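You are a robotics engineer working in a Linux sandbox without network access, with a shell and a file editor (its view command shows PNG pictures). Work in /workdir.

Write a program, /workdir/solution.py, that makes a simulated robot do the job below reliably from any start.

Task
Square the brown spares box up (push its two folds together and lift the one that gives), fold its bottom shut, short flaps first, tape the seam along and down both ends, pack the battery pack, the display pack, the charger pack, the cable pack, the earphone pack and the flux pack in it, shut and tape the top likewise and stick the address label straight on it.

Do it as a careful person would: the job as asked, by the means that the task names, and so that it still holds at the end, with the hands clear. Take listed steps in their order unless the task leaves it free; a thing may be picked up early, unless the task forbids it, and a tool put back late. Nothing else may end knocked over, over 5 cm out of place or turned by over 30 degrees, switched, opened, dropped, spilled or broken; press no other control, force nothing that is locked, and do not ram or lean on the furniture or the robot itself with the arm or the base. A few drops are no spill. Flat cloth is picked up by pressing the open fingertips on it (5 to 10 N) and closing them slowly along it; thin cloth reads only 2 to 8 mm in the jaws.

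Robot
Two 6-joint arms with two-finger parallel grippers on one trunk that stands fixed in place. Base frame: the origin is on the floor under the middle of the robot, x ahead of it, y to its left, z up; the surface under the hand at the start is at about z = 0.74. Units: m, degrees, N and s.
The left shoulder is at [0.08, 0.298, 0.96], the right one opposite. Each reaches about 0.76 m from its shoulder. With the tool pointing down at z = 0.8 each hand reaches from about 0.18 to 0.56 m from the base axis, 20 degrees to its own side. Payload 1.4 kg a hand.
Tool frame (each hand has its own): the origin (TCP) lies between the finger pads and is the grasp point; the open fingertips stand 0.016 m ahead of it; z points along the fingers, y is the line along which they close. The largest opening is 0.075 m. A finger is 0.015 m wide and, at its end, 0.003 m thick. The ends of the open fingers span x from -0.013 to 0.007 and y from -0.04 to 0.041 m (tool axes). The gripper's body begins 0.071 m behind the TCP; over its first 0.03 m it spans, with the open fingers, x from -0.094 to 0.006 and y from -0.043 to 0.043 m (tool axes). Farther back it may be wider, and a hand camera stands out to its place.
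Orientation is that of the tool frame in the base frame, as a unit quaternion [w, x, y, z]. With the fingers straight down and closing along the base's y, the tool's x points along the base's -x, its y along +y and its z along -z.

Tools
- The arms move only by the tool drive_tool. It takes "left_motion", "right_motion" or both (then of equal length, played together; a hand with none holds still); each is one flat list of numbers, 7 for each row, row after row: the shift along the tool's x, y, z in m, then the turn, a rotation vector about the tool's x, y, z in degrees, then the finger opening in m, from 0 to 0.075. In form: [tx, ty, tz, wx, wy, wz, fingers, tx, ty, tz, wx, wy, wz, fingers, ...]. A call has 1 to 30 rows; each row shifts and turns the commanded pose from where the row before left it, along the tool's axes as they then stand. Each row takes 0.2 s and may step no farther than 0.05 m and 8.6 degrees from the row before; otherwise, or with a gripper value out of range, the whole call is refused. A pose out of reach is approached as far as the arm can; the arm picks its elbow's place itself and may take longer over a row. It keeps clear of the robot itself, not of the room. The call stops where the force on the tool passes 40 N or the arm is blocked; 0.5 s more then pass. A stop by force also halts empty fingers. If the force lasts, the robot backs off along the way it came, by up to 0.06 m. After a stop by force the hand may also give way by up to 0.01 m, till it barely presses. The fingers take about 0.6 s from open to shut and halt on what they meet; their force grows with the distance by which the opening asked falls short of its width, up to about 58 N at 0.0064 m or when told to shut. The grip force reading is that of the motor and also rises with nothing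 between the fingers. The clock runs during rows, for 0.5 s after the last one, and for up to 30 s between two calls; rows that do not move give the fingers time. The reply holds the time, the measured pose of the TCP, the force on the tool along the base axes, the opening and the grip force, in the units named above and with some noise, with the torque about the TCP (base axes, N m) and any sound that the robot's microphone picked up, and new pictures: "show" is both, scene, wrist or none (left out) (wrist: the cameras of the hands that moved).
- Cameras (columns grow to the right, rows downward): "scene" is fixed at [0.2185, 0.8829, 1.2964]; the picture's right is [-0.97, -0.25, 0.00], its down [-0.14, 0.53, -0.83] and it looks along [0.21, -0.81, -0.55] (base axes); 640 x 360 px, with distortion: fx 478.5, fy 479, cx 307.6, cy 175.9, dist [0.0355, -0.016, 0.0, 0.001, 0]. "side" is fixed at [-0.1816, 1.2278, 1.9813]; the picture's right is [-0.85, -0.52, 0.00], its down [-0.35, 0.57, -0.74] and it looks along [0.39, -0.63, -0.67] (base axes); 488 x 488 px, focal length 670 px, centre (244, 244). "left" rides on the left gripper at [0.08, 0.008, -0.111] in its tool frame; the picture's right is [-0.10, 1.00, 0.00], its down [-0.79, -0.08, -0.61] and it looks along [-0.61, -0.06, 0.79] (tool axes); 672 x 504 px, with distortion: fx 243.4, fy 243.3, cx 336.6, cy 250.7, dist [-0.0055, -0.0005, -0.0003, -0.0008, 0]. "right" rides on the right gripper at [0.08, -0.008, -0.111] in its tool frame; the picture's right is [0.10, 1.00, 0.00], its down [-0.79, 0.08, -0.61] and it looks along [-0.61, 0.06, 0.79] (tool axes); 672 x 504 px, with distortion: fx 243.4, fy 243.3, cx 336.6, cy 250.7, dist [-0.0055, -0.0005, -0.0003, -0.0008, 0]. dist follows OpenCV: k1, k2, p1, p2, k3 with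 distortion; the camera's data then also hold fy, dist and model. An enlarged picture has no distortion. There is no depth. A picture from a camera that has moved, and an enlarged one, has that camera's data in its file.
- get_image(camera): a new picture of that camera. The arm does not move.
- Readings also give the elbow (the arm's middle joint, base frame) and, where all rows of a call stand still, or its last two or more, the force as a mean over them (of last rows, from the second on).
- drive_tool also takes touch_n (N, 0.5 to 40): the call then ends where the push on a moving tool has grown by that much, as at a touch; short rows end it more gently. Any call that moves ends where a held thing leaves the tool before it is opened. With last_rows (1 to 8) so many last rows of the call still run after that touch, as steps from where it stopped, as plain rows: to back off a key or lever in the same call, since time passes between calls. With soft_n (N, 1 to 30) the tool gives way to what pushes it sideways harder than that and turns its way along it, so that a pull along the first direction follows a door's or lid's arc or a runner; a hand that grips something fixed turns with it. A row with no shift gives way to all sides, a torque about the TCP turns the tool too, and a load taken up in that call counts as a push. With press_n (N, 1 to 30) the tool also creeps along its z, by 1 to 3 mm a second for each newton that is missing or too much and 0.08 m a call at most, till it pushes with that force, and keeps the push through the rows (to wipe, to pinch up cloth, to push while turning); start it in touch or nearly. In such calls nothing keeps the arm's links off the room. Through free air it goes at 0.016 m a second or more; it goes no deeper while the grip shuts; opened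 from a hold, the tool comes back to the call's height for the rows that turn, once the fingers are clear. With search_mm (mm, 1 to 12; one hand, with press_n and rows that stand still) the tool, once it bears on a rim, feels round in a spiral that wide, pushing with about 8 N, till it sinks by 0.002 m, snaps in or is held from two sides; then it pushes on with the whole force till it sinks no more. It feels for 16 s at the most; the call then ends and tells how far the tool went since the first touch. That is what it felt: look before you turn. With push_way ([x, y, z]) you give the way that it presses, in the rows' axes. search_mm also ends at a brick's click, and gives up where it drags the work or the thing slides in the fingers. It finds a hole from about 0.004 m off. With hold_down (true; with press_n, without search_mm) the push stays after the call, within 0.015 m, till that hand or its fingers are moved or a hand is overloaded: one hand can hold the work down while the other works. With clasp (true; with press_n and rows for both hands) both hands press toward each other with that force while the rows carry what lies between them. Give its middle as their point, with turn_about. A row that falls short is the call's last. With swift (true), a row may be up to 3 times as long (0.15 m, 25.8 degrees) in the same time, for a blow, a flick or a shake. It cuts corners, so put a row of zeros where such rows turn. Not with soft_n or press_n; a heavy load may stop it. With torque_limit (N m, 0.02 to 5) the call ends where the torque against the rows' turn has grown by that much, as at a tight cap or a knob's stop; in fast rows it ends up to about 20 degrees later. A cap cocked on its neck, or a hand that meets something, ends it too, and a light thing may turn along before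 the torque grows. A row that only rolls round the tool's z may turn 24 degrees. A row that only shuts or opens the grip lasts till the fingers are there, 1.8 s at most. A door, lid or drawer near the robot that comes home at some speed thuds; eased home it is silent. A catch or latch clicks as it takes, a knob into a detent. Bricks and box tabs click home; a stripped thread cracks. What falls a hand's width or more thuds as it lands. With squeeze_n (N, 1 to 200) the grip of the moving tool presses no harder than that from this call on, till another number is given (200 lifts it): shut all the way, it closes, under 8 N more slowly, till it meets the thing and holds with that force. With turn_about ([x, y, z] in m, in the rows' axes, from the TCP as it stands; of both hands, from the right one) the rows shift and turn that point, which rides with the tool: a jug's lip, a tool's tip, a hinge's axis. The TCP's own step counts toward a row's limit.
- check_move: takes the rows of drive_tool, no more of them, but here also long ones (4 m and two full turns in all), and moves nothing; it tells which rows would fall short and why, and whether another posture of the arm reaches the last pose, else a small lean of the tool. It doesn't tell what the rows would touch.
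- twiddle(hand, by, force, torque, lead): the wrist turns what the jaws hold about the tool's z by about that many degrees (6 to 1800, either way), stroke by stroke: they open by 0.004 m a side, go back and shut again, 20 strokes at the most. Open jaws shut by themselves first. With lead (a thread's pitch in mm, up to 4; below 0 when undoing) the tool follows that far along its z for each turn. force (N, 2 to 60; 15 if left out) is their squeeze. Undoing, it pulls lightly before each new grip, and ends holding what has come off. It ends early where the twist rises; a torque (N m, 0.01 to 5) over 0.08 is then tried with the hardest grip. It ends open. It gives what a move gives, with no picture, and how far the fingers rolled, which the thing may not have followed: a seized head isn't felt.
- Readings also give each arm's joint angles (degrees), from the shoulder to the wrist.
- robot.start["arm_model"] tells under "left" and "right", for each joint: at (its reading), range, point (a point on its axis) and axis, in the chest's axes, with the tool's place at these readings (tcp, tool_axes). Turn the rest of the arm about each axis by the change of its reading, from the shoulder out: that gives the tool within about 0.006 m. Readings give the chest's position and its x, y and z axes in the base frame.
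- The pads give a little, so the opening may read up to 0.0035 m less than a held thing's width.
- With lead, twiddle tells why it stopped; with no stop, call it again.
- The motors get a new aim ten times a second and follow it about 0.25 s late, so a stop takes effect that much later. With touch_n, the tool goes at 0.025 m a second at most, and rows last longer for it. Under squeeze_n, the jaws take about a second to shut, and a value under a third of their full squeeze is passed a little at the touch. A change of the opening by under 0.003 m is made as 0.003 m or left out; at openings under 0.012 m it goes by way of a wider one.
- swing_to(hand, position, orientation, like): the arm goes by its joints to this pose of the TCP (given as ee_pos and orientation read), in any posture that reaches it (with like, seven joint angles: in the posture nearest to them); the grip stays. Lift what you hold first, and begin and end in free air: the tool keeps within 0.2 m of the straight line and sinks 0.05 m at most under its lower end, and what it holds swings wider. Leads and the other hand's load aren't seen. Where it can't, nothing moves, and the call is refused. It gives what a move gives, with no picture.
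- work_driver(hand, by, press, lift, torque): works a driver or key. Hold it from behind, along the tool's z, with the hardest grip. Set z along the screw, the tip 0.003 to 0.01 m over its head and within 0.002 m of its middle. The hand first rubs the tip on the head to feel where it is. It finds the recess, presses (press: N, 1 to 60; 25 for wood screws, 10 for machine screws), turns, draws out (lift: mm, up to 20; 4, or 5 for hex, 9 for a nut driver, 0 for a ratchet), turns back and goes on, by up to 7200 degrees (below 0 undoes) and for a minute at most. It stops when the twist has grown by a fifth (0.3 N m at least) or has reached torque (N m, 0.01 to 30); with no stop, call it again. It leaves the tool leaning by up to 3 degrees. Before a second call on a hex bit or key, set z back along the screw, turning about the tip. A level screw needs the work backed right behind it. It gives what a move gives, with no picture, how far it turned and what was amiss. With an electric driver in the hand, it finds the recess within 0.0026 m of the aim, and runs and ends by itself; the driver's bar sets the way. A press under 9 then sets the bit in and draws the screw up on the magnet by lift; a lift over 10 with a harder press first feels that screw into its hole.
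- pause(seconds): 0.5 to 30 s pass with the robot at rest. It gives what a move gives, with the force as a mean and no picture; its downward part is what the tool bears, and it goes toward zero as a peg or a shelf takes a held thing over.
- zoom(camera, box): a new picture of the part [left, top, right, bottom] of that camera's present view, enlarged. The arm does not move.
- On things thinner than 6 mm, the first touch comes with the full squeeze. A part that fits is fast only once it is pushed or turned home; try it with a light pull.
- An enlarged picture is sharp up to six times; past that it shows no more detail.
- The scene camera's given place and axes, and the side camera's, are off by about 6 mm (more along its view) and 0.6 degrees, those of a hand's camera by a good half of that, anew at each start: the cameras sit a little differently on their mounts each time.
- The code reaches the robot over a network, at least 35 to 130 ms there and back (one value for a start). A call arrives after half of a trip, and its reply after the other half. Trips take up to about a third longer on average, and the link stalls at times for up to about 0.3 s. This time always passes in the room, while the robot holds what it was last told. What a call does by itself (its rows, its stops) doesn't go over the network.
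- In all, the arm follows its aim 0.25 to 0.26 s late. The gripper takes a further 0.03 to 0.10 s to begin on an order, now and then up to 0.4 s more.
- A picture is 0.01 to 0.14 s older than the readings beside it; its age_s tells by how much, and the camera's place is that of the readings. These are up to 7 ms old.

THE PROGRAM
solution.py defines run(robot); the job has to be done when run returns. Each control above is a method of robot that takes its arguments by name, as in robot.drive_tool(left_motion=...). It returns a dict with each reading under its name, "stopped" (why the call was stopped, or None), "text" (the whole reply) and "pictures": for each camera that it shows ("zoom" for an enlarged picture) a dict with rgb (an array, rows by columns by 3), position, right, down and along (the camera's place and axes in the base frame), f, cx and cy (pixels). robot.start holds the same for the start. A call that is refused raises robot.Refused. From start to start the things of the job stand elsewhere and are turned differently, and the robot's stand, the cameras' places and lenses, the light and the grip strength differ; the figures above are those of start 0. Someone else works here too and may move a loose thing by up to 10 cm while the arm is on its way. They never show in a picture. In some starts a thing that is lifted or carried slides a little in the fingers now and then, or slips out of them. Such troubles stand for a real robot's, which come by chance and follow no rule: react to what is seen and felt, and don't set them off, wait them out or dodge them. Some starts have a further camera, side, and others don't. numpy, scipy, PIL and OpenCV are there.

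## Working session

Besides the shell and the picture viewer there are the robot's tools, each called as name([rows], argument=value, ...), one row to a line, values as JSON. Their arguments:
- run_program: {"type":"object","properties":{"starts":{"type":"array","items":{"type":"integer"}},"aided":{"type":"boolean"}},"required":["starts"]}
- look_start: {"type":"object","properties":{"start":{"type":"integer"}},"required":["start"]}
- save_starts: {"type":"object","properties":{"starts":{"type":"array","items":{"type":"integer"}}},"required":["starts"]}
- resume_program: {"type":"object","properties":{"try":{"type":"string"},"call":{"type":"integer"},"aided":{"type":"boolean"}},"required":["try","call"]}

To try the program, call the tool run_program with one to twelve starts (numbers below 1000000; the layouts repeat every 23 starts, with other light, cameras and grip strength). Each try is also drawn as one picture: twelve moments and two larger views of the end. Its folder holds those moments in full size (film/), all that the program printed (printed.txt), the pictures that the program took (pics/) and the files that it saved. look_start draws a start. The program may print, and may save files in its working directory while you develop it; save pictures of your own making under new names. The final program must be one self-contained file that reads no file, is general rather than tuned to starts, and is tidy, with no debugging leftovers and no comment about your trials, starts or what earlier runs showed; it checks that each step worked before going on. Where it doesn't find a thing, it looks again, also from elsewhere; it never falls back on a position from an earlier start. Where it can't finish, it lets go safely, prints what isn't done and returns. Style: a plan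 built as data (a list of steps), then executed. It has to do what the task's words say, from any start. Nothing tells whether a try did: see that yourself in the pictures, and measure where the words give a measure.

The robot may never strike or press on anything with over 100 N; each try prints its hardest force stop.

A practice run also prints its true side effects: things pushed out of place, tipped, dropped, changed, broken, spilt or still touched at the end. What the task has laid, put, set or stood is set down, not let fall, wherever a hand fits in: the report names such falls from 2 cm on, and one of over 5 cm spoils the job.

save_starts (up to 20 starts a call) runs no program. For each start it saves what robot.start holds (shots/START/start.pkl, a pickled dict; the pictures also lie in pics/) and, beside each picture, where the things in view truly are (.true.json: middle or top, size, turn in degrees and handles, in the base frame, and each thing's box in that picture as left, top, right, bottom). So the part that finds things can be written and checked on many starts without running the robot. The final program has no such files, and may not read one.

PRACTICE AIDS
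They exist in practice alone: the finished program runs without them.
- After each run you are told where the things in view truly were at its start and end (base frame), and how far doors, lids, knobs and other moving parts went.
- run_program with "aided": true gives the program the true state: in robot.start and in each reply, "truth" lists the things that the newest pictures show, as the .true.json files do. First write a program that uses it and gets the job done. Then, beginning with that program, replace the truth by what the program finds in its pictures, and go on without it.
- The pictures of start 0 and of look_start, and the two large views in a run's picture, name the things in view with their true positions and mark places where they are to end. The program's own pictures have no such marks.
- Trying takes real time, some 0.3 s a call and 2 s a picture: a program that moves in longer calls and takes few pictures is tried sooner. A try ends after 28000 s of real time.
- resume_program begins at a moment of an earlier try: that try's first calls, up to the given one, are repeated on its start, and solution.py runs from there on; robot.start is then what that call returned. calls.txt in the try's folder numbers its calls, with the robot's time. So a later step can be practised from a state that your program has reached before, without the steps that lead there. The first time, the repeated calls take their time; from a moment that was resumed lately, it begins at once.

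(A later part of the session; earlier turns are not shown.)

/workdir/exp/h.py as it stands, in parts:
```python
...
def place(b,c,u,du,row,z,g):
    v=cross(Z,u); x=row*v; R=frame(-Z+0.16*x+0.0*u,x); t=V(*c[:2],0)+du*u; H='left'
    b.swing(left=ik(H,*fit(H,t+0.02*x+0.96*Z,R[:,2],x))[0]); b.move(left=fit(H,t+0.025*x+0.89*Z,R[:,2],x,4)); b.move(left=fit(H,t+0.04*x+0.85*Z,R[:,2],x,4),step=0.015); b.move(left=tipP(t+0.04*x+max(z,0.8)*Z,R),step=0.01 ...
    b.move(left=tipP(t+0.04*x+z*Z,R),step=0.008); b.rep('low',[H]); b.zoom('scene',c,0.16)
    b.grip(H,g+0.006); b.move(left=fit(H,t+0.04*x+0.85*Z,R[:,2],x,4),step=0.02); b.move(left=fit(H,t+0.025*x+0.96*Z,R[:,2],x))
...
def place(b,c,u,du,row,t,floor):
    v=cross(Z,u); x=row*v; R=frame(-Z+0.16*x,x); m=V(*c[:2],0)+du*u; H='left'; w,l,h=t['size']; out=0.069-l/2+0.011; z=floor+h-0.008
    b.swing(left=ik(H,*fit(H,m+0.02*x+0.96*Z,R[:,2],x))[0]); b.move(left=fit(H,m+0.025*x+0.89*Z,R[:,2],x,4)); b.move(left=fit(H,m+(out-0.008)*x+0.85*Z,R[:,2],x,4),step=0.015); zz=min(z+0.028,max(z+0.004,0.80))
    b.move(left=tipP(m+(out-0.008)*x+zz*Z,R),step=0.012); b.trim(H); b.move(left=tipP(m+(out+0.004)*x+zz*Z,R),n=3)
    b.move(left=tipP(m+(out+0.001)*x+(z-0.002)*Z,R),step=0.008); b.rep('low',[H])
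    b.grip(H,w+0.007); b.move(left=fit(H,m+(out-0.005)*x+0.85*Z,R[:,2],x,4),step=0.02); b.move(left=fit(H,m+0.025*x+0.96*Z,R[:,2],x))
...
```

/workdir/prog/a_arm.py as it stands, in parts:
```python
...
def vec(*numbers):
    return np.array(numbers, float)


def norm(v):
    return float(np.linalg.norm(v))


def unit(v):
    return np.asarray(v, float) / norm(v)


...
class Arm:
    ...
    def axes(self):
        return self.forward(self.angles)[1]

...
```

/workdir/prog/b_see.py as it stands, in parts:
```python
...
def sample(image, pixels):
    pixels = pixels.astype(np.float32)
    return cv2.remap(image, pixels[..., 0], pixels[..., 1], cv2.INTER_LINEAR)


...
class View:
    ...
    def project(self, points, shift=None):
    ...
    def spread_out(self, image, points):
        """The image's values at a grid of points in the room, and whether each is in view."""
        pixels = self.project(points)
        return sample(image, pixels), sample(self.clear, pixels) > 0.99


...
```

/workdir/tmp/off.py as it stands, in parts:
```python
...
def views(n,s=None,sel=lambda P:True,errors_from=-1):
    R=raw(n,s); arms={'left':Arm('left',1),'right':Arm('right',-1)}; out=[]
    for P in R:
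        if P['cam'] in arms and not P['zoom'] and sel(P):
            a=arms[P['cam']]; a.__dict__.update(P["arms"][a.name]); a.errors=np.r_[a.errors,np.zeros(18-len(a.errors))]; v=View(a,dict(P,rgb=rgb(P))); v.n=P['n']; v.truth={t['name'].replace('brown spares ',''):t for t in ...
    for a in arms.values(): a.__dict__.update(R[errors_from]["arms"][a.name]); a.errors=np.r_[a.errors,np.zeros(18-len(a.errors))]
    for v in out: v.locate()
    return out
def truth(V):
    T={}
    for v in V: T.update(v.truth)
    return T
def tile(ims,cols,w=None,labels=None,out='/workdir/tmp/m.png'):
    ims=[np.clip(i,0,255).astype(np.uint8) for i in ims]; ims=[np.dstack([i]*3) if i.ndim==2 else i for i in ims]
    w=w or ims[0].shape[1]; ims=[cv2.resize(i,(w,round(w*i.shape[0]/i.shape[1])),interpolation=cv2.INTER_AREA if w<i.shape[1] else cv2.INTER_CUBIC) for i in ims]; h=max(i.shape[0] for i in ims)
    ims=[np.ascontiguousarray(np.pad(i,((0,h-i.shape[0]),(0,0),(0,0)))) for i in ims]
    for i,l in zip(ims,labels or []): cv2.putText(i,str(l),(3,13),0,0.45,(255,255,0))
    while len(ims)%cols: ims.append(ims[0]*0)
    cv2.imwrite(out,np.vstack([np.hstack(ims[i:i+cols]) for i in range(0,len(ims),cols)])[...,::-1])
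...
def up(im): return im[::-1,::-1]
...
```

run_program(starts=[0,1,2,4,5,6,8,9,10,11], aided=true)

```text
start 0: the program ran to its end; ended at 95 s after 51 calls; force stops 0; side effects: none; picture: runs/060_start0/film.png
truly, at the start (base frame, m): brown spares box middle [0.38, 0.088, 0.742], turned -88.0 degrees; battery pack middle [0.638, 0.177, 0.751], turned 23.0 degrees; brown spares box inside top [0.337, 0.086, 0.818], turned -88.0 degrees; display pack middle [0.36, 0.274, 0.752], turned -154.0 degrees; charger pack middle [0.541, 0.328, 0.758], turned 38.0 degrees; cable pack middle [0.631, 0.374, 0.754], turned -170.0 degrees; earphone pack middle [0.352, 0.425, 0.755], turned 172.0 degrees; flux pack middle [0.45, 0.366, 0.756], turned -152.0 degrees; address label middle [0.606, -0.405, 0.815], turned -83.0 degrees; brown spares box back bottom flap middle [0.3, -0.066, 0.751], turned to 0.0 degrees (shut 90.0, open 0.0); brown spares box back wall middle [0.386, -0.062, 0.751], turned to 178.0 degrees (shut 90.0, open 0.0); brown spares box front bottom flap middle [0.293, 0.084, 0.742], turned to 0.0 degrees (shut 90.0, open 0.0); brown spares box left bottom flap middle [0.296, 0.119, 0.748], turned to 0.0 degrees (shut 90.0, open 0.0); brown spares box left wall middle [0.378, 0.123, 0.748], turned to 2.0 degrees (shut 90.0, open 0.0); brown spares box back top flap middle [0.472, -0.058, 0.751], turned to 0.0 degrees (shut 90.0, open 0.0); brown spares box front top flap middle [0.466, 0.091, 0.742], turned to 0.0 degrees (shut 90.0, open 0.0)
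truly, at the end (base frame, m): brown spares box middle [0.38, 0.088, 0.742], turned -88.0 degrees; battery pack middle [0.638, 0.177, 0.751], turned 23.0 degrees; brown spares box inside top [0.337, 0.086, 0.818], turned -88.0 degrees; display pack middle [0.36, 0.274, 0.752], turned -154.0 degrees; charger pack middle [0.541, 0.328, 0.758], turned 38.0 degrees; cable pack middle [0.631, 0.374, 0.754], turned -170.0 degrees; earphone pack middle [0.352, 0.425, 0.755], turned 172.0 degrees; flux pack middle [0.45, 0.366, 0.756], turned -152.0 degrees; address label middle [0.606, -0.405, 0.815], turned -83.0 degrees; red tape gun middle [0.468, -0.233, 0.769], turned 1.0 degrees; brown spares box back wall middle [0.386, -0.062, 0.751], turned to 178.0 degrees (shut 90.0, open 0.0); brown spares box left bottom flap middle [0.296, 0.119, 0.748], turned to 0.0 degrees (shut 90.0, open 0.0); brown spares box left wall middle [0.378, 0.123, 0.748], turned to 2.0 degrees (shut 90.0, open 0.0); brown spares box back bottom flap middle [0.3, -0.066, 0.751], turned to 0.0 degrees (shut 90.0, open 0.0); brown spares box back top flap middle [0.472, -0.058, 0.751], turned to 0.0 degrees (shut 90.0, open 0.0); brown spares box front bottom flap middle [0.293, 0.084, 0.742], turned to 0.0 degrees (shut 90.0, open 0.0)
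truly, parts that move: brown spares box back bottom flap turns from 90 (shut) to 0 (open) degrees: 0 at the start, 0 to 0 on the way, 0 at the end; brown spares box back wall turns from 90 (shut) to 0 (open) degrees: 178 at the start, 178 to 178 on the way, 178 at the end; brown spares box front bottom flap turns from 90 (shut) to 0 (open) degrees: 0 at the start, 0 to 0 on the way, 0 at the end; brown spares box left bottom flap turns from 90 (shut) to 0 (open) degrees: 0 at the start, 0 to 0 on the way, 0 at the end; brown spares box left wall turns from 90 (shut) to 0 (open) degrees: 2 at the start, 2 to 2 on the way, 2 at the end; brown spares box back top flap turns from 90 (shut) to 0 (open) degrees: 0 at the start, 0 to 0 on the way, 0 at the end; brown spares box front top flap turns from 90 (shut) to 0 (open) degrees: 0 at the start, 0 to 0 on the way, 0 at the end; brown spares box left top flap turns from 90 (shut) to 0 (open) degrees: 0 at the start, 0 to 0 on the way, 0 at the end

start 1: the program ran to its end; ended at 86 s after 51 calls; force stops 0; side effects: none; picture: runs/060_start1/film.png
truly, at the start (base frame, m): brown spares box middle [0.335, 0.049, 0.742], turned -59.0 degrees; battery pack middle [0.255, 0.259, 0.751], turned -80.0 degrees; brown spares box inside top [0.299, 0.027, 0.818], turned -59.0 degrees; display pack middle [0.601, 0.361, 0.752], turned -164.0 degrees; charger pack middle [0.236, 0.429, 0.758], turned 9.0 degrees; cable pack middle [0.5, 0.32, 0.754], turned -74.0 degrees; earphone pack middle [0.471, 0.246, 0.755], turned 88.0 degrees; flux pack middle [0.352, 0.361, 0.756], turned 103.0 degrees; address label middle [0.488, -0.451, 0.815], turned -92.0 degrees; brown spares box front bottom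 flap middle [0.261, 0.004, 0.742], turned to 0.0 degrees (shut 90.0, open 0.0); brown spares box left bottom flap middle [0.246, 0.036, 0.748], turned to 0.0 degrees (shut 90.0, open 0.0); brown spares box back bottom flap middle [0.339, -0.124, 0.751], turned to 0.0 degrees (shut 90.0, open 0.0); brown spares box left wall middle [0.317, 0.079, 0.748], turned to 2.0 degrees (shut 90.0, open 0.0); brown spares box back wall middle [0.413, -0.079, 0.751], turned to 178.0 degrees (shut 90.0, open 0.0); brown spares box left top flap middle [0.387, 0.121, 0.748], turned to 0.0 degrees (shut 90.0, open 0.0); brown spares box front top flap middle [0.409, 0.093, 0.742], turned to 0.0 degrees (shut 90.0, open 0.0)
truly, at the end (base frame, m): brown spares box middle [0.335, 0.049, 0.742], turned -59.0 degrees; battery pack middle [0.255, 0.259, 0.751], turned -80.0 degrees; brown spares box inside top [0.299, 0.027, 0.818], turned -59.0 degrees; display pack middle [0.601, 0.361, 0.752], turned -164.0 degrees; charger pack middle [0.236, 0.429, 0.758], turned 9.0 degrees; cable pack middle [0.5, 0.32, 0.754], turned -74.0 degrees; earphone pack middle [0.471, 0.246, 0.755], turned 88.0 degrees; flux pack middle [0.352, 0.361, 0.756], turned 103.0 degrees; address label middle [0.488, -0.451, 0.815], turned -92.0 degrees; brown spares box back bottom flap middle [0.339, -0.124, 0.751], turned to 0.0 degrees (shut 90.0, open 0.0); brown spares box back wall middle [0.413, -0.079, 0.751], turned to 178.0 degrees (shut 90.0, open 0.0); brown spares box left wall middle [0.317, 0.079, 0.748], turned to 2.0 degrees (shut 90.0, open 0.0); red tape gun middle [0.452, -0.284, 0.769], turned -6.0 degrees; brown spares box left top flap middle [0.387, 0.121, 0.748], turned to 0.0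 degrees (shut 90.0, open 0.0); brown spares box front top flap middle [0.409, 0.093, 0.742], turned to 0.0 degrees (shut 90.0, open 0.0); brown spares box left bottom flap middle [0.246, 0.036, 0.748], turned to 0.0 degrees (shut 90.0, open 0.0)
truly, parts that move: brown spares box front bottom flap turns from 90 (shut) to 0 (open) degrees: 0 at the start, 0 to 0 on the way, 0 at the end; brown spares box left bottom flap turns from 90 (shut) to 0 (open) degrees: 0 at the start, 0 to 0 on the way, 0 at the end; brown spares box back bottom flap turns from 90 (shut) to 0 (open) degrees: 0 at the start, 0 to 0 on the way, 0 at the end; brown spares box left wall turns from 90 (shut) to 0 (open) degrees: 2 at the start, 2 to 2 on the way, 2 at the end; brown spares box back wall turns from 90 (shut) to 0 (open) degrees: 178 at the start, 178 to 178 on the way, 178 at the end; brown spares box left top flap turns from 90 (shut) to 0 (open) degrees: 0 at the start, 0 to 0 on the way, 0 at the end; brown spares box front top flap turns from 90 (shut) to 0 (open) degrees: 0 at the start, 0 to 0 on the way, 0 at the end; brown spares box back top flap turns from 90 (shut) to 0 (open) degrees: 0 at the start, 0 to 0 on the way, 0 at the end

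start 2: the program ran to its end; ended at 88 s after 51 calls; force stops 0; side effects: none; picture: runs/060_start2/film.png
truly, at the start (base frame, m): brown spares box middle [0.46, 0.017, 0.742], turned -59.0 degrees; battery pack middle [0.386, 0.258, 0.751], turned 99.0 degrees; brown spares box inside top [0.424, -0.005, 0.818], turned -59.0 degrees; display pack middle [0.509, 0.286, 0.752], turned 37.0 degrees; charger pack middle [0.491, 0.414, 0.758], turned 90.0 degrees; cable pack middle [0.645, 0.102, 0.754], turned 43.0 degrees; earphone pack middle [0.701, 0.378, 0.755], turned -84.0 degrees; flux pack middle [0.621, 0.218, 0.756], turned -29.0 degrees; address label middle [0.71, -0.43, 0.815], turned -81.0 degrees; brown spares box left bottom flap middle [0.371, 0.005, 0.748], turned to 0.0 degrees (shut 90.0, open 0.0); brown spares box front bottom flap middle [0.386, -0.027, 0.742], turned to 0.0 degrees (shut 90.0, open 0.0); brown spares box left wall middle [0.442, 0.047, 0.748], turned to 2.0 degrees (shut 90.0, open 0.0); brown spares box back bottom flap middle [0.462, -0.156, 0.751], turned to 0.0 degrees (shut 90.0, open 0.0); brown spares box back wall middle [0.537, -0.112, 0.751], turned to 178.0 degrees (shut 90.0, open 0.0); brown spares box left top flap middle [0.513, 0.089, 0.748], turned to 0.0 degrees (shut 90.0, open 0.0); brown spares box front top flap middle [0.534, 0.061, 0.742], turned to 0.0 degrees (shut 90.0, open 0.0)
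truly, at the end (base frame, m): brown spares box middle [0.46, 0.017, 0.742], turned -59.0 degrees; battery pack middle [0.386, 0.258, 0.751], turned 99.0 degrees; brown spares box inside top [0.424, -0.005, 0.818], turned -59.0 degrees; display pack middle [0.509, 0.286, 0.752], turned 37.0 degrees; charger pack middle [0.491, 0.414, 0.758], turned 90.0 degrees; cable pack middle [0.645, 0.102, 0.754], turned 43.0 degrees; earphone pack middle [0.701, 0.378, 0.755], turned -84.0 degrees; flux pack middle [0.621, 0.218, 0.756], turned -29.0 degrees; address label middle [0.71, -0.43, 0.815], turned -81.0 degrees; brown spares box back bottom flap middle [0.462, -0.156, 0.751], turned to 0.0 degrees (shut 90.0, open 0.0); brown spares box front bottom flap middle [0.386, -0.027, 0.742], turned to 0.0 degrees (shut 90.0, open 0.0); brown spares box left bottom flap middle [0.371, 0.005, 0.748], turned to 0.0 degrees (shut 90.0, open 0.0); brown spares box left wall middle [0.442, 0.047, 0.748], turned to 2.0 degrees (shut 90.0, open 0.0); brown spares box back wall middle [0.537, -0.112, 0.751], turned to 178.0 degrees (shut 90.0, open 0.0); red tape gun middle [0.486, -0.348, 0.769], turned 0.0 degrees; brown spares box left top flap middle [0.513, 0.089, 0.748], turned to 0.0 degrees (shut 90.0, open 0.0)
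truly, parts that move: brown spares box left bottom flap turns from 90 (shut) to 0 (open) degrees: 0 at the start, 0 to 0 on the way, 0 at the end; brown spares box front bottom flap turns from 90 (shut) to 0 (open) degrees: 0 at the start, 0 to 0 on the way, 0 at the end; brown spares box left wall turns from 90 (shut) to 0 (open) degrees: 2 at the start, 2 to 2 on the way, 2 at the end; brown spares box back bottom flap turns from 90 (shut) to 0 (open) degrees: 0 at the start, 0 to 0 on the way, 0 at the end; brown spares box back wall turns from 90 (shut) to 0 (open) degrees: 178 at the start, 178 to 178 on the way, 178 at the end; brown spares box left top flap turns from 90 (shut) to 0 (open) degrees: 0 at the start, 0 to 0 on the way, 0 at the end; brown spares box front top flap turns from 90 (shut) to 0 (open) degrees: 0 at the start, 0 to 0 on the way, 0 at the end; brown spares box back top flap turns from 90 (shut) to 0 (open) degrees: 0 at the start, 0 to 0 on the way, 0 at the end

start 4: the program ran to its end; ended at 94 s after 51 calls; force stops 0; side effects: none; picture: runs/060_start4/film.png
truly, at the start (base frame, m): brown spares box middle [0.382, 0.133, 0.742], turned -104.0 degrees; battery pack middle [0.545, 0.422, 0.751], turned -47.0 degrees; brown spares box inside top [0.341, 0.143, 0.818], turned -104.0 degrees; display pack middle [0.347, 0.518, 0.752], turned -171.0 degrees; charger pack middle [0.456, 0.303, 0.758], turned 53.0 degrees; cable pack middle [0.412, 0.406, 0.754], turned -86.0 degrees; earphone pack middle [0.24, 0.371, 0.755], turned 69.0 degrees; flux pack middle [0.331, 0.329, 0.756], turned -90.0 degrees; address label middle [0.613, -0.255, 0.815], turned -118.0 degrees; brown spares box back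 bottom flap middle [0.262, 0.007, 0.751], turned to 0.0 degrees (shut 90.0, open 0.0); brown spares box back wall middle [0.346, -0.013, 0.751], turned to 178.0 degrees (shut 90.0, open 0.0); brown spares box front bottom flap middle [0.298, 0.153, 0.742], turned to 0.0 degrees (shut 90.0, open 0.0); brown spares box left bottom flap middle [0.31, 0.186, 0.748], turned to 0.0 degrees (shut 90.0, open 0.0); brown spares box back top flap middle [0.43, -0.034, 0.751], turned to 0.0 degrees (shut 90.0, open 0.0); brown spares box left wall middle [0.39, 0.167, 0.748], turned to 2.0 degrees (shut 90.0, open 0.0); brown spares box front top flap middle [0.466, 0.112, 0.742], turned to 0.0 degrees (shut 90.0, open 0.0)
truly, at the end (base frame, m): brown spares box middle [0.382, 0.133, 0.742], turned -104.0 degrees; battery pack middle [0.545, 0.422, 0.751], turned -47.0 degrees; brown spares box inside top [0.341, 0.143, 0.818], turned -104.0 degrees; display pack middle [0.347, 0.518, 0.752], turned -171.0 degrees; charger pack middle [0.456, 0.303, 0.758], turned 53.0 degrees; cable pack middle [0.412, 0.406, 0.754], turned -86.0 degrees; earphone pack middle [0.24, 0.371, 0.755], turned 69.0 degrees; flux pack middle [0.331, 0.329, 0.756], turned -90.0 degrees; address label middle [0.613, -0.255, 0.815], turned -118.0 degrees; red tape gun middle [0.366, -0.208, 0.769], turned -3.0 degrees; brown spares box left bottom flap middle [0.31, 0.186, 0.748], turned to 0.0 degrees (shut 90.0, open 0.0); brown spares box left wall middle [0.39, 0.167, 0.748], turned to 2.0 degrees (shut 90.0, open 0.0); brown spares box front bottom flap middle [0.298, 0.153, 0.742], turned to 0.0 degrees (shut 90.0, open 0.0); brown spares box right top flap middle [0.418, -0.067, 0.744],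 turned to -0.0 degrees (shut 90.0, open 0.0); brown spares box back top flap middle [0.43, -0.034, 0.751], turned to 0.0 degrees (shut 90.0, open 0.0); brown spares box back wall middle [0.346, -0.013, 0.751], turned to 178.0 degrees (shut 90.0, open 0.0)
truly, parts that move: brown spares box back bottom flap turns from 90 (shut) to 0 (open) degrees: 0 at the start, 0 to 0 on the way, 0 at the end; brown spares box back wall turns from 90 (shut) to 0 (open) degrees: 178 at the start, 178 to 178 on the way, 178 at the end; brown spares box front bottom flap turns from 90 (shut) to 0 (open) degrees: 0 at the start, 0 to 0 on the way, 0 at the end; brown spares box left bottom flap turns from 90 (shut) to 0 (open) degrees: 0 at the start, 0 to 0 on the way, 0 at the end; brown spares box back top flap turns from 90 (shut) to 0 (open) degrees: 0 at the start, 0 to 0 on the way, 0 at the end; brown spares box left wall turns from 90 (shut) to 0 (open) degrees: 2 at the start, 2 to 2 on the way, 2 at the end; brown spares box front top flap turns from 90 (shut) to 0 (open) degrees: 0 at the start, 0 to 0 on the way, 0 at the end; brown spares box right wall turns from 90 (shut) to 0 (open) degrees: 2 at the start, 2 to 2 on the way, 2 at the end

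start 5: the program ran to its end; ended at 87 s after 49 calls; force stops 0; side effects: none; picture: runs/060_start5/film.png
truly, at the start (base frame, m): brown spares box middle [0.396, 0.024, 0.742], turned -79.0 degrees; battery pack middle [0.428, 0.411, 0.751], turned 71.0 degrees; brown spares box inside top [0.355, 0.015, 0.818], turned -79.0 degrees; display pack middle [0.687, 0.363, 0.752], turned -155.0 degrees; charger pack middle [0.47, 0.286, 0.758], turned 73.0 degrees; cable pack middle [0.61, 0.091, 0.754], turned -122.0 degrees; earphone pack middle [0.365, 0.2, 0.755], turned -68.0 degrees; flux pack middle [0.662, 0.238, 0.756], turned -99.0 degrees; address label middle [0.593, -0.452, 0.815], turned -92.0 degrees; brown spares box front bottom flap middle [0.312, 0.007, 0.742], turned to 0.0 degrees (shut 90.0, open 0.0); brown spares box back bottom flap middle [0.341, -0.14, 0.751], turned to 0.0 degrees (shut 90.0, open 0.0); brown spares box left bottom flap middle [0.309, 0.042, 0.748], turned to 0.0 degrees (shut 90.0, open 0.0); brown spares box left wall middle [0.39, 0.058, 0.748], turned to 2.0 degrees (shut 90.0, open 0.0); brown spares box back wall middle [0.425, -0.124, 0.751], turned to 178.0 degrees (shut 90.0, open 0.0); brown spares box left top flap middle [0.47, 0.074, 0.748], turned to 0.0 degrees (shut 90.0, open 0.0); brown spares box front top flap middle [0.481, 0.04, 0.742], turned to 0.0 degrees (shut 90.0, open 0.0)
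truly, at the end (base frame, m): brown spares box middle [0.396, 0.024, 0.742], turned -79.0 degrees; battery pack middle [0.428, 0.411, 0.751], turned 71.0 degrees; brown spares box inside top [0.355, 0.015, 0.818], turned -79.0 degrees; display pack middle [0.687, 0.363, 0.752], turned -155.0 degrees; charger pack middle [0.47, 0.286, 0.758], turned 73.0 degrees; cable pack middle [0.61, 0.091, 0.754], turned -122.0 degrees; earphone pack middle [0.365, 0.2, 0.755], turned -68.0 degrees; flux pack middle [0.662, 0.238, 0.756], turned -99.0 degrees; address label middle [0.593, -0.452, 0.815], turned -92.0 degrees; brown spares box back bottom flap middle [0.341, -0.14, 0.751], turned to 0.0 degrees (shut 90.0, open 0.0); brown spares box back wall middle [0.425, -0.124, 0.751], turned to 178.0 degrees (shut 90.0, open 0.0); red tape gun middle [0.476, -0.289, 0.769], turned -9.0 degrees; brown spares box back top flap middle [0.51, -0.107, 0.751], turned to 0.0 degrees (shut 90.0, open 0.0); brown spares box front bottom flap middle [0.312, 0.007, 0.742], turned to 0.0 degrees (shut 90.0, open 0.0); brown spares box left bottom flap middle [0.309, 0.042, 0.748], turned to 0.0 degrees (shut 90.0, open 0.0); brown spares box left wall middle [0.39, 0.058, 0.748], turned to 2.0 degrees (shut 90.0, open 0.0)
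truly, parts that move: brown spares box front bottom flap turns from 90 (shut) to 0 (open) degrees: 0 at the start, 0 to 0 on the way, 0 at the end; brown spares box back bottom flap turns from 90 (shut) to 0 (open) degrees: 0 at the start, 0 to 0 on the way, 0 at the end; brown spares box left bottom flap turns from 90 (shut) to 0 (open) degrees: 0 at the start, 0 to 0 on the way, 0 at the end; brown spares box left wall turns from 90 (shut) to 0 (open) degrees: 2 at the start, 2 to 2 on the way, 2 at the end; brown spares box back wall turns from 90 (shut) to 0 (open) degrees: 178 at the start, 178 to 178 on the way, 178 at the end; brown spares box left top flap turns from 90 (shut) to 0 (open) degrees: 0 at the start, 0 to 0 on the way, 0 at the end; brown spares box front top flap turns from 90 (shut) to 0 (open) degrees: 0 at the start, 0 to 0 on the way, 0 at the end; brown spares box back top flap turns from 90 (shut) to 0 (open) degrees: 0 at the start, 0 to 0 on the way, 0 at the end

start 6: the program ran to its end; ended at 92 s after 52 calls; force stops 0; side effects: none; picture: runs/060_start6/film.png
truly, at the start (base frame, m): brown spares box middle [0.329, 0.084, 0.742], turned -84.0 degrees; battery pack middle [0.324, 0.257, 0.751], turned 23.0 degrees; brown spares box inside top [0.287, 0.079, 0.818], turned -84.0 degrees; display pack middle [0.634, 0.257, 0.752], turned -13.0 degrees; charger pack middle [0.438, 0.337, 0.758], turned 54.0 degrees; cable pack middle [0.312, 0.376, 0.754], turned -175.0 degrees; earphone pack middle [0.23, 0.302, 0.755], turned 36.0 degrees; flux pack middle [0.498, 0.174, 0.756], turned -80.0 degrees; address label middle [0.579, -0.451, 0.815], turned -86.0 degrees; brown spares box back bottom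 flap middle [0.258, -0.074, 0.751], turned to 0.0 degrees (shut 90.0, open 0.0); brown spares box back wall middle [0.344, -0.065, 0.751], turned to 178.0 degrees (shut 90.0, open 0.0); brown spares box front bottom flap middle [0.243, 0.075, 0.742], turned to 0.0 degrees (shut 90.0, open 0.0); brown spares box left bottom flap middle [0.243, 0.11, 0.748], turned to 0.0 degrees (shut 90.0, open 0.0); brown spares box left wall middle [0.325, 0.119, 0.748], turned to 2.0 degrees (shut 90.0, open 0.0); brown spares box back top flap middle [0.43, -0.057, 0.751], turned to 0.0 degrees (shut 90.0, open 0.0); brown spares box front top flap middle [0.415, 0.093, 0.742], turned to 0.0 degrees (shut 90.0, open 0.0)
truly, at the end (base frame, m): brown spares box middle [0.329, 0.084, 0.742], turned -84.0 degrees; battery pack middle [0.324, 0.257, 0.751], turned 23.0 degrees; brown spares box inside top [0.287, 0.079, 0.818], turned -84.0 degrees; display pack middle [0.634, 0.257, 0.752], turned -13.0 degrees; charger pack middle [0.438, 0.337, 0.758], turned 54.0 degrees; cable pack middle [0.312, 0.376, 0.754], turned -175.0 degrees; earphone pack middle [0.23, 0.302, 0.755], turned 36.0 degrees; flux pack middle [0.498, 0.174, 0.756], turned -80.0 degrees; address label middle [0.579, -0.451, 0.815], turned -86.0 degrees; red tape gun middle [0.363, -0.303, 0.769], turned 6.0 degrees; brown spares box back wall middle [0.344, -0.065, 0.751], turned to 178.0 degrees (shut 90.0, open 0.0); brown spares box left wall middle [0.325, 0.119, 0.748], turned to 2.0 degrees (shut 90.0, open 0.0); brown spares box left top flap middle [0.407, 0.127, 0.748], turned to 0.0 degrees (shut 90.0, open 0.0); brown spares box back top flap middle [0.43, -0.057, 0.751], turned to 0.0 degrees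 (shut 90.0, open 0.0); brown spares box back bottom flap middle [0.258, -0.074, 0.751], turned to 0.0 degrees (shut 90.0, open 0.0); brown spares box front top flap middle [0.415, 0.093, 0.742], turned to 0.0 degrees (shut 90.0, open 0.0)
truly, parts that move: brown spares box back bottom flap turns from 90 (shut) to 0 (open) degrees: 0 at the start, 0 to 0 on the way, 0 at the end; brown spares box back wall turns from 90 (shut) to 0 (open) degrees: 178 at the start, 178 to 178 on the way, 178 at the end; brown spares box front bottom flap turns from 90 (shut) to 0 (open) degrees: 0 at the start, 0 to 0 on the way, 0 at the end; brown spares box left bottom flap turns from 90 (shut) to 0 (open) degrees: 0 at the start, 0 to 0 on the way, 0 at the end; brown spares box left wall turns from 90 (shut) to 0 (open) degrees: 2 at the start, 2 to 2 on the way, 2 at the end; brown spares box back top flap turns from 90 (shut) to 0 (open) degrees: 0 at the start, 0 to 0 on the way, 0 at the end; brown spares box front top flap turns from 90 (shut) to 0 (open) degrees: 0 at the start, 0 to 0 on the way, 0 at the end; brown spares box left top flap turns from 90 (shut) to 0 (open) degrees: 0 at the start, 0 to 0 on the way, 0 at the end

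start 8: the program ran to its end; ended at 101 s after 52 calls; force stops 0; side effects: none; picture: runs/060_start8/film.png
truly, at the start (base frame, m): brown spares box middle [0.319, 0.105, 0.742], turned -85.0 degrees; battery pack middle [0.54, 0.064, 0.751], turned 66.0 degrees; brown spares box inside top [0.277, 0.101, 0.818], turned -85.0 degrees; display pack middle [0.335, 0.286, 0.752], turned 48.0 degrees; charger pack middle [0.336, 0.493, 0.758], turned -167.0 degrees; cable pack middle [0.448, 0.457, 0.754], turned 105.0 degrees; earphone pack middle [0.54, 0.366, 0.755], turned 9.0 degrees; flux pack middle [0.634, 0.313, 0.756], turned 3.0 degrees; address label middle [0.555, -0.403, 0.815], turned -92.0 degrees; brown spares box back bottom flap middle [0.245, -0.052, 0.751], turned to 0.0 degrees (shut 90.0, open 0.0); brown spares box back wall middle [0.331, -0.045, 0.751], turned to 178.0 degrees (shut 90.0, open 0.0); brown spares box front bottom flap middle [0.233, 0.098, 0.742], turned to 0.0 degrees (shut 90.0, open 0.0); brown spares box left bottom flap middle [0.234, 0.133, 0.748], turned to 0.0 degrees (shut 90.0, open 0.0); brown spares box left wall middle [0.316, 0.14, 0.748], turned to 2.0 degrees (shut 90.0, open 0.0); brown spares box back top flap middle [0.417, -0.038, 0.751], turned to 0.0 degrees (shut 90.0, open 0.0); brown spares box front top flap middle [0.405, 0.112, 0.742], turned to 0.0 degrees (shut 90.0, open 0.0)
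truly, at the end (base frame, m): brown spares box middle [0.319, 0.105, 0.742], turned -85.0 degrees; battery pack middle [0.54, 0.064, 0.751], turned 66.0 degrees; brown spares box inside top [0.277, 0.101, 0.818], turned -85.0 degrees; display pack middle [0.335, 0.286, 0.752], turned 48.0 degrees; charger pack middle [0.336, 0.493, 0.758], turned -167.0 degrees; cable pack middle [0.448, 0.457, 0.754], turned 105.0 degrees; earphone pack middle [0.54, 0.366, 0.755], turned 9.0 degrees; flux pack middle [0.634, 0.313, 0.756], turned 3.0 degrees; address label middle [0.555, -0.403, 0.815], turned -92.0 degrees; red tape gun middle [0.431, -0.238, 0.769], turned -4.0 degrees; brown spares box left wall middle [0.316, 0.14, 0.748], turned to 2.0 degrees (shut 90.0, open 0.0); brown spares box back top flap middle [0.417, -0.038, 0.751], turned to 0.0 degrees (shut 90.0, open 0.0); brown spares box back wall middle [0.331, -0.045, 0.751], turned to 178.0 degrees (shut 90.0, open 0.0); brown spares box left top flap middle [0.398, 0.146, 0.748], turned to 0.0 degrees (shut 90.0, open 0.0); brown spares box front top flap middle [0.405, 0.112, 0.742], turned to 0.0 degrees (shut 90.0, open 0.0); brown spares box left bottom flap middle [0.234, 0.133, 0.748], turned to 0.0 degrees (shut 90.0, open 0.0)
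truly, parts that move: brown spares box back bottom flap turns from 90 (shut) to 0 (open) degrees: 0 at the start, 0 to 0 on the way, 0 at the end; brown spares box back wall turns from 90 (shut) to 0 (open) degrees: 178 at the start, 178 to 178 on the way, 178 at the end; brown spares box front bottom flap turns from 90 (shut) to 0 (open) degrees: 0 at the start, 0 to 0 on the way, 0 at the end; brown spares box left bottom flap turns from 90 (shut) to 0 (open) degrees: 0 at the start, 0 to 0 on the way, 0 at the end; brown spares box left wall turns from 90 (shut) to 0 (open) degrees: 2 at the start, 2 to 2 on the way, 2 at the end; brown spares box back top flap turns from 90 (shut) to 0 (open) degrees: 0 at the start, 0 to 0 on the way, 0 at the end; brown spares box front top flap turns from 90 (shut) to 0 (open) degrees: 0 at the start, 0 to 0 on the way, 0 at the end; brown spares box right wall turns from 90 (shut) to 0 (open) degrees: 2 at the start, 2 to 2 on the way, 2 at the end

start 9: the program ran to its end; ended at 90 s after 50 calls; force stops 0; side effects: none; picture: runs/060_start9/film.png
truly, at the start (base frame, m): brown spares box middle [0.521, 0.133, 0.742], turned -98.0 degrees; battery pack middle [0.43, 0.491, 0.751], turned -145.0 degrees; brown spares box inside top [0.479, 0.139, 0.818], turned -98.0 degrees; display pack middle [0.71, 0.351, 0.752], turned -107.0 degrees; charger pack middle [0.708, 0.2, 0.758], turned -112.0 degrees; cable pack middle [0.598, 0.474, 0.754], turned 77.0 degrees; earphone pack middle [0.55, 0.312, 0.755], turned 124.0 degrees; flux pack middle [0.502, 0.407, 0.756], turned 96.0 degrees; address label middle [0.657, -0.348, 0.815], turned -91.0 degrees; brown spares box back bottom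 flap middle [0.414, -0.003, 0.751], turned to 0.0 degrees (shut 90.0, open 0.0); brown spares box right bottom flap middle [0.412, -0.038, 0.744], turned to -0.0 degrees (shut 90.0, open 0.0); brown spares box back wall middle [0.499, -0.015, 0.751], turned to 178.0 degrees (shut 90.0, open 0.0); brown spares box front bottom flap middle [0.436, 0.146, 0.742], turned to 0.0 degrees (shut 90.0, open 0.0); brown spares box left bottom flap middle [0.445, 0.18, 0.748], turned to 0.0 degrees (shut 90.0, open 0.0); red tape gun middle [0.514, -0.197, 0.769], turned 1.0 degrees; brown spares box back top flap middle [0.584, -0.028, 0.751], turned to 0.0 degrees (shut 90.0, open 0.0)
truly, at the end (base frame, m): brown spares box middle [0.521, 0.133, 0.742], turned -98.0 degrees; battery pack middle [0.43, 0.491, 0.751], turned -145.0 degrees; brown spares box inside top [0.479, 0.139, 0.818], turned -98.0 degrees; display pack middle [0.71, 0.351, 0.752], turned -107.0 degrees; charger pack middle [0.708, 0.2, 0.758], turned -112.0 degrees; cable pack middle [0.598, 0.474, 0.754], turned 77.0 degrees; earphone pack middle [0.55, 0.312, 0.755], turned 124.0 degrees; flux pack middle [0.502, 0.407, 0.756], turned 96.0 degrees; address label middle [0.657, -0.348, 0.815], turned -91.0 degrees; red tape gun middle [0.514, -0.197, 0.769], turned 1.0 degrees; brown spares box right bottom flap middle [0.412, -0.038, 0.744], turned to -0.0 degrees (shut 90.0, open 0.0); brown spares box back bottom flap middle [0.414, -0.003, 0.751], turned to 0.0 degrees (shut 90.0, open 0.0); brown spares box front bottom flap middle [0.436, 0.146, 0.742], turned to 0.0 degrees (shut 90.0, open 0.0); brown spares box left bottom flap middle [0.445, 0.18, 0.748], turned to 0.0 degrees (shut 90.0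, open 0.0); brown spares box right wall middle [0.494, -0.05, 0.744], turned to 2.0 degrees (shut 90.0, open 0.0); brown spares box back wall middle [0.499, -0.015, 0.751], turned to 178.0 degrees (shut 90.0, open 0.0)
truly, parts that move: brown spares box back bottom flap turns from 90 (shut) to 0 (open) degrees: 0 at the start, 0 to 0 on the way, 0 at the end; brown spares box right bottom flap turns from 90 (shut) to 0 (open) degrees: -0 at the start, -0 to -0 on the way, -0 at the end; brown spares box back wall turns from 90 (shut) to 0 (open) degrees: 178 at the start, 178 to 178 on the way, 178 at the end; brown spares box front bottom flap turns from 90 (shut) to 0 (open) degrees: 0 at the start, 0 to 0 on the way, 0 at the end; brown spares box left bottom flap turns from 90 (shut) to 0 (open) degrees: 0 at the start, 0 to 0 on the way, 0 at the end; brown spares box back top flap turns from 90 (shut) to 0 (open) degrees: 0 at the start, 0 to 0 on the way, 0 at the end; brown spares box right wall turns from 90 (shut) to 0 (open) degrees: 2 at the start, 2 to 2 on the way, 2 at the end; brown spares box left wall turns from 90 (shut) to 0 (open) degrees: 2 at the start, 2 to 2 on the way, 2 at the end

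start 10: the program ran to its end; ended at 93 s after 51 calls; force stops 0; side effects: none; picture: runs/060_start10/film.png
truly, at the start (base frame, m): brown spares box middle [0.411, 0.144, 0.742], turned -104.0 degrees; battery pack middle [0.229, 0.284, 0.751], turned 7.0 degrees; brown spares box inside top [0.37, 0.154, 0.818], turned -104.0 degrees; display pack middle [0.28, 0.389, 0.752], turned 90.0 degrees; charger pack middle [0.607, 0.253, 0.758], turned -81.0 degrees; cable pack middle [0.294, 0.489, 0.754], turned 71.0 degrees; earphone pack middle [0.559, 0.38, 0.755], turned 134.0 degrees; flux pack middle [0.423, 0.327, 0.756], turned -124.0 degrees; address label middle [0.483, -0.401, 0.815], turned -95.0 degrees; brown spares box back bottom flap middle [0.291, 0.02, 0.751], turned to 0.0 degrees (shut 90.0, open 0.0); brown spares box back wall middle [0.375, -0.001, 0.751], turned to 178.0 degrees (shut 90.0, open 0.0); brown spares box front bottom flap middle [0.327, 0.165, 0.742], turned to 0.0 degrees (shut 90.0, open 0.0); brown spares box left bottom flap middle [0.34, 0.198, 0.748], turned to 0.0 degrees (shut 90.0, open 0.0); brown spares box back top flap middle [0.459, -0.022, 0.751], turned to 0.0 degrees (shut 90.0, open 0.0); brown spares box left wall middle [0.42, 0.178, 0.748], turned to 2.0 degrees (shut 90.0, open 0.0); yellow scrap tray middle [0.46, 0.575, 0.752], turned -90.0 degrees
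truly, at the end (base frame, m): brown spares box middle [0.411, 0.144, 0.742], turned -104.0 degrees; battery pack middle [0.229, 0.284, 0.751], turned 7.0 degrees; brown spares box inside top [0.37, 0.154, 0.818], turned -104.0 degrees; display pack middle [0.28, 0.389, 0.752], turned 90.0 degrees; charger pack middle [0.607, 0.253, 0.758], turned -81.0 degrees; cable pack middle [0.294, 0.489, 0.754], turned 71.0 degrees; earphone pack middle [0.559, 0.38, 0.755], turned 134.0 degrees; flux pack middle [0.423, 0.327, 0.756], turned -124.0 degrees; address label middle [0.483, -0.401, 0.815], turned -95.0 degrees; red tape gun middle [0.384, -0.238, 0.769], turned -2.0 degrees; brown spares box right top flap middle [0.446, -0.055, 0.744], turned to -0.0 degrees (shut 90.0, open 0.0); brown spares box back wall middle [0.375, -0.001, 0.751], turned to 178.0 degrees (shut 90.0, open 0.0); brown spares box back top flap middle [0.459, -0.022, 0.751], turned to 0.0 degrees (shut 90.0, open 0.0); brown spares box back bottom flap middle [0.291, 0.02, 0.751], turned to 0.0 degrees (shut 90.0, open 0.0); brown spares box left wall middle [0.42, 0.178, 0.748], turned to 2.0 degrees (shut 90.0, open 0.0); brown spares box left bottom flap middle [0.34, 0.198, 0.748], turned to 0.0 degrees (shut 90.0, open 0.0)
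truly, parts that move: brown spares box back bottom flap turns from 90 (shut) to 0 (open) degrees: 0 at the start, 0 to 0 on the way, 0 at the end; brown spares box back wall turns from 90 (shut) to 0 (open) degrees: 178 at the start, 178 to 178 on the way, 178 at the end; brown spares box front bottom flap turns from 90 (shut) to 0 (open) degrees: 0 at the start, 0 to 0 on the way, 0 at the end; brown spares box left bottom flap turns from 90 (shut) to 0 (open) degrees: 0 at the start, 0 to 0 on the way, 0 at the end; brown spares box back top flap turns from 90 (shut) to 0 (open) degrees: 0 at the start, 0 to 0 on the way, 0 at the end; brown spares box left wall turns from 90 (shut) to 0 (open) degrees: 2 at the start, 2 to 2 on the way, 2 at the end; brown spares box right wall turns from 90 (shut) to 0 (open) degrees: 2 at the start, 2 to 2 on the way, 2 at the end; brown spares box right top flap turns from 90 (shut) to 0 (open) degrees: -0 at the start, -0 to -0 on the way, -0 at the end

start 11: the program ran to its end; ended at 87 s after 50 calls; force stops 0; side effects: none; picture: runs/060_start11/film.png
truly, at the start (base frame, m): brown spares box middle [0.432, 0.141, 0.742], turned -84.0 degrees; battery pack middle [0.613, 0.34, 0.751], turned -77.0 degrees; brown spares box inside top [0.39, 0.136, 0.818], turned -84.0 degrees; display pack middle [0.408, 0.394, 0.752], turned 54.0 degrees; charger pack middle [0.5, 0.326, 0.758], turned 163.0 degrees; cable pack middle [0.614, 0.166, 0.754], turned 94.0 degrees; earphone pack middle [0.711, 0.288, 0.755], turned -20.0 degrees; flux pack middle [0.645, 0.486, 0.756], turned 111.0 degrees; address label middle [0.673, -0.353, 0.815], turned -82.0 degrees; brown spares box back bottom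 flap middle [0.362, -0.018, 0.751], turned to 0.0 degrees (shut 90.0, open 0.0); brown spares box left bottom flap middle [0.346, 0.167, 0.748], turned to 0.0 degrees (shut 90.0, open 0.0); brown spares box front bottom flap middle [0.346, 0.131, 0.742], turned to 0.0 degrees (shut 90.0, open 0.0); brown spares box left wall middle [0.428, 0.176, 0.748], turned to 2.0 degrees (shut 90.0, open 0.0); brown spares box back wall middle [0.448, -0.008, 0.751], turned to 178.0 degrees (shut 90.0, open 0.0); brown spares box left top flap middle [0.51, 0.185, 0.748], turned to 0.0 degrees (shut 90.0, open 0.0); brown spares box front top flap middle [0.518, 0.15, 0.742], turned to 0.0 degrees (shut 90.0, open 0.0)
truly, at the end (base frame, m): brown spares box middle [0.432, 0.141, 0.742], turned -84.0 degrees; battery pack middle [0.613, 0.34, 0.751], turned -77.0 degrees; brown spares box inside top [0.39, 0.136, 0.818], turned -84.0 degrees; display pack middle [0.408, 0.394, 0.752], turned 54.0 degrees; charger pack middle [0.5, 0.326, 0.758], turned 163.0 degrees; cable pack middle [0.614, 0.166, 0.754], turned 94.0 degrees; earphone pack middle [0.711, 0.288, 0.755], turned -20.0 degrees; flux pack middle [0.645, 0.486, 0.756], turned 111.0 degrees; address label middle [0.673, -0.353, 0.815], turned -82.0 degrees; brown spares box left bottom flap middle [0.346, 0.167, 0.748], turned to 0.0 degrees (shut 90.0, open 0.0); brown spares box front bottom flap middle [0.346, 0.131, 0.742], turned to 0.0 degrees (shut 90.0, open 0.0); brown spares box back bottom flap middle [0.362, -0.018, 0.751], turned to 0.0 degrees (shut 90.0, open 0.0); brown spares box left wall middle [0.428, 0.176, 0.748], turned to 2.0 degrees (shut 90.0, open 0.0); red tape gun middle [0.543,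 -0.17, 0.769], turned -1.0 degrees; brown spares box back wall middle [0.448, -0.008, 0.751], turned to 178.0 degrees (shut 90.0, open 0.0); brown spares box left top flap middle [0.51, 0.185, 0.748], turned to 0.0 degrees (shut 90.0, open 0.0)
truly, parts that move: brown spares box back bottom flap turns from 90 (shut) to 0 (open) degrees: 0 at the start, 0 to 0 on the way, 0 at the end; brown spares box left bottom flap turns from 90 (shut) to 0 (open) degrees: 0 at the start, 0 to 0 on the way, 0 at the end; brown spares box front bottom flap turns from 90 (shut) to 0 (open) degrees: 0 at the start, 0 to 0 on the way, 0 at the end; brown spares box left wall turns from 90 (shut) to 0 (open) degrees: 2 at the start, 2 to 2 on the way, 2 at the end; brown spares box back wall turns from 90 (shut) to 0 (open) degrees: 178 at the start, 178 to 178 on the way, 178 at the end; brown spares box left top flap turns from 90 (shut) to 0 (open) degrees: 0 at the start, 0 to 0 on the way, 0 at the end; brown spares box front top flap turns from 90 (shut) to 0 (open) degrees: 0 at the start, 0 to 0 on the way, 0 at the end; brown spares box back top flap turns from 90 (shut) to 0 (open) degrees: 0 at the start, 0 to 0 on the way, 0 at the end
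```

```bash
cd /workdir && grep -h -e TEXT -e REACH runs/060*/log.txt | cut -c1-200; for s in 0 1 2 4 5 6 8 9 10 11; do grep -h fine runs/060_start$s/log.txt | cut -c1-110 | sed 's/\[[0-9.e-]* [0-9.e-]* 0.0[0-9]* 0.0[0-9]*\]//'; done
cat >> tmp/off.py <<'E'
import warnings; warnings.simplefilter('ignore')
def mosaic(V,z,res=0.003,x=(0.1,0.9),y=(-0.62,0.68)):
    G=np.stack(np.meshgrid(np.arange(*x,res),np.arange(*y,res),z,indexing='ij'),-1)[:,:,0]; S=[]
    for v in V:
        im,ok=v.spread_out(v.rgb,G); ok&=np.linalg.norm(G-v.place,axis=2)<3*(v.place[2]-z); ok&=(G-v.place)@v.axes[:,2]>0.05
        S.append(np.where(ok[...,None],im,np.nan))
    im=np.clip(up(np.nan_to_num(np.nanmedian(S,0))),0,255).astype(np.uint8).copy()
    for a in np.arange(np.ceil(x[0]*10)/10,x[1],0.1): cv2.putText(im,f'-{a:.1f}',(0,int((x[1]-a)/res)+3),0,0.33,(255,0,0))
    for a in np.arange(np.ceil(y[0]*10)/10,y[1],0.1): cv2.putText(im,f'|{a:.1f}',(int((y[1]-a)/res)-1,im.shape[0]-4),0,0.33,(255,0,0))
    return im
SURVEYS=[(60,s) for s in (0,1,2,4,5,6,8,9,10,11)]
E
cat > tmp/t.py <<'E'
exec(open('/workdir/tmp/off.py').read())
tile([mosaic(views(r,s)[:30],0.74) for r,s in SURVEYS],4,labels=[s for r,s in SURVEYS])
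E
python3 tmp/t.py
```

```text
[40] fine ([0.3788 0.008078 -88.18 2]  0.7963 1978) ([-0.1136 0.3671 0.2
[41] fine ([0.3756 -0.01076 -58.62 2]  0.8112 2015) ([0.07646 0.2444 0.2
[41] fine ([0.5042 -0.05172 -59.59 2]  0.834 2165) ([-0.01947 0.09112 0.4
[41] fine ([0.3697 0.05883 -103.6 2]  0.8507 2331) ([-0.05064 0.0997 -0.
[39] fine ([0.412 -0.04687 -78.85 2]  0.8104 2069) ([-0.1299 0.3774 0.46
[41] fine ([0.3314 0.01155 -83.67 2]  0.8524 2224) ([-0.2499 0.02703 0.4
[41] fine ([0.3118 0.02746 -85.87 2]  0.8028 2032) ([-0.1461 0.4601 0.47
[40] fine ([0.5178 0.05506 -98.34 2]  0.8076 2262) ([-0.3407 0.3913 0.03
[40] fine ([0.3881 0.0722 -103.8 2]  0.8061 2078) ([-0.504 0.238 0.1174 
[39] fine ([0.4385 0.06866 -83.31 2]  0.8167 2063) ([0.0846 0.4759 0.249
```

View /workdir/tmp/m.png

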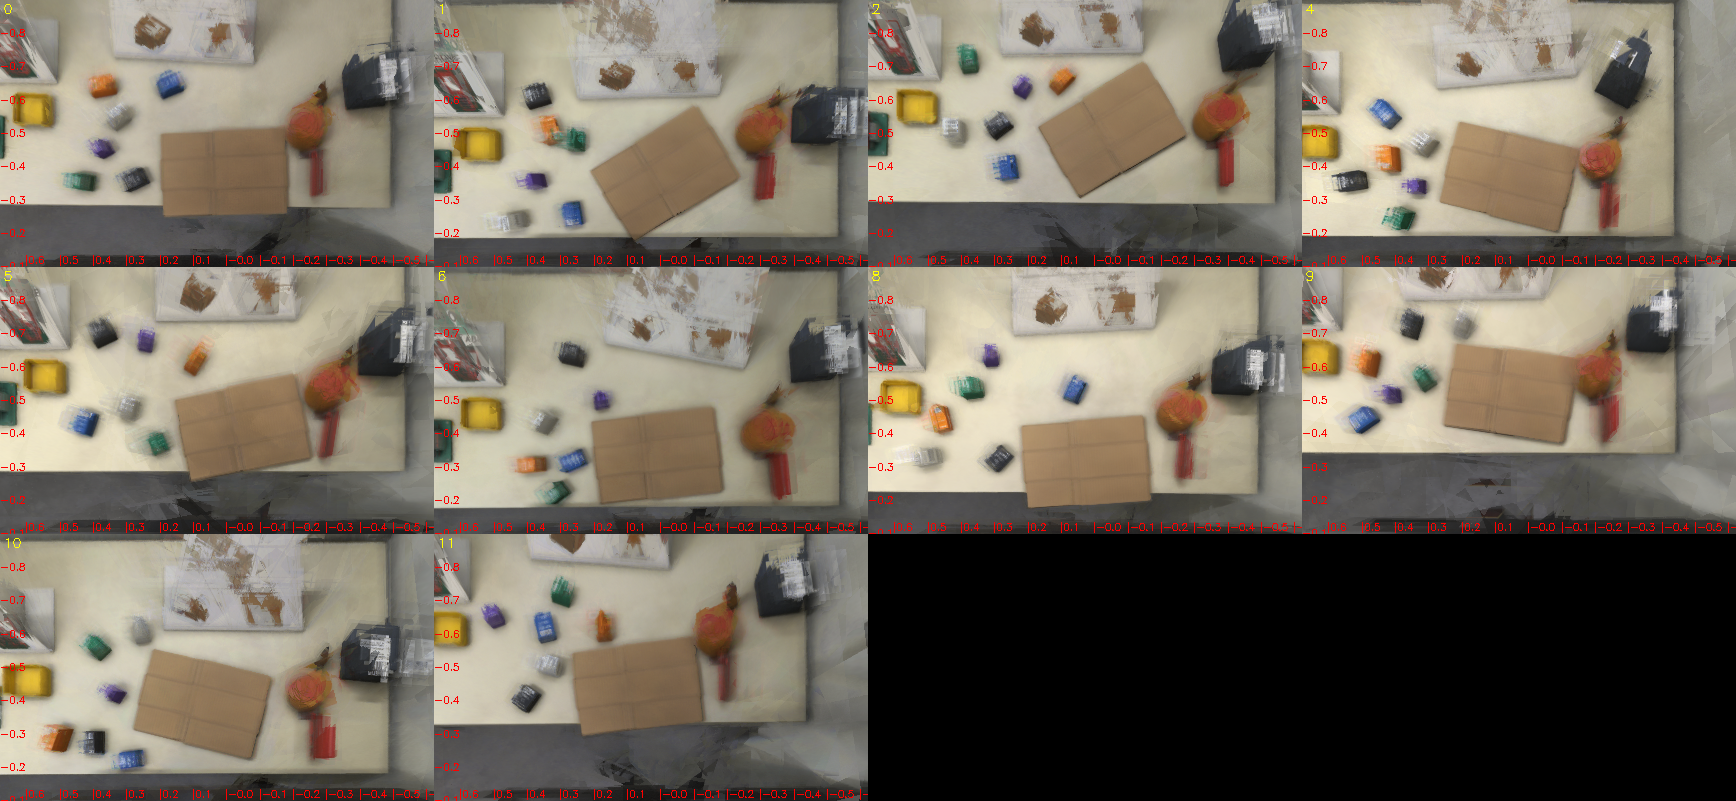

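```bash
cd /workdir
cat >> tmp/off.py <<'E'
def crop(v,p,half,im=None,size=110):
    c=v.project(np.array(p,float)); r=half*243/max((p-v.place)@v.axes[:,2],0.02)
    M=np.array([[size/2/r,0,size/2-c[0]*size/2/r],[0,size/2/r,size/2-c[1]*size/2/r]])
    return cv2.warpAffine(np.clip(v.rgb if im is None else im,0,255).astype(np.uint8),M,(size,size),flags=cv2.INTER_CUBIC)
def sees(v,p): return sample(v.clear,v.project(np.array(p,float))[None,None])[0,0]>0.99 and (p-v.place)@v.axes[:,2]>0.05
E
cat > tmp/t.py <<'E'
exec(open('/workdir/tmp/off.py').read())
ims=[]
for r,s in SURVEYS[:6]:
    V=views(r,s)[:30]; T=truth(V)
    for n,k in (('charger',6),('display',3),('battery',2),('cable',2),('earphone',2),('flux',1)):
        p=vec(*T[n+' pack']['centre']); W=sorted([v for v in V if sees(v,p)],key=lambda v:norm(v.place-p)*(2-abs(unit(v.place-p)[2])))
        ims+=[crop(v,p,0.06) for v in (W*3)[:k]]
tile(ims,16)
E
python3 tmp/t.py
```

```text
(no output)
```

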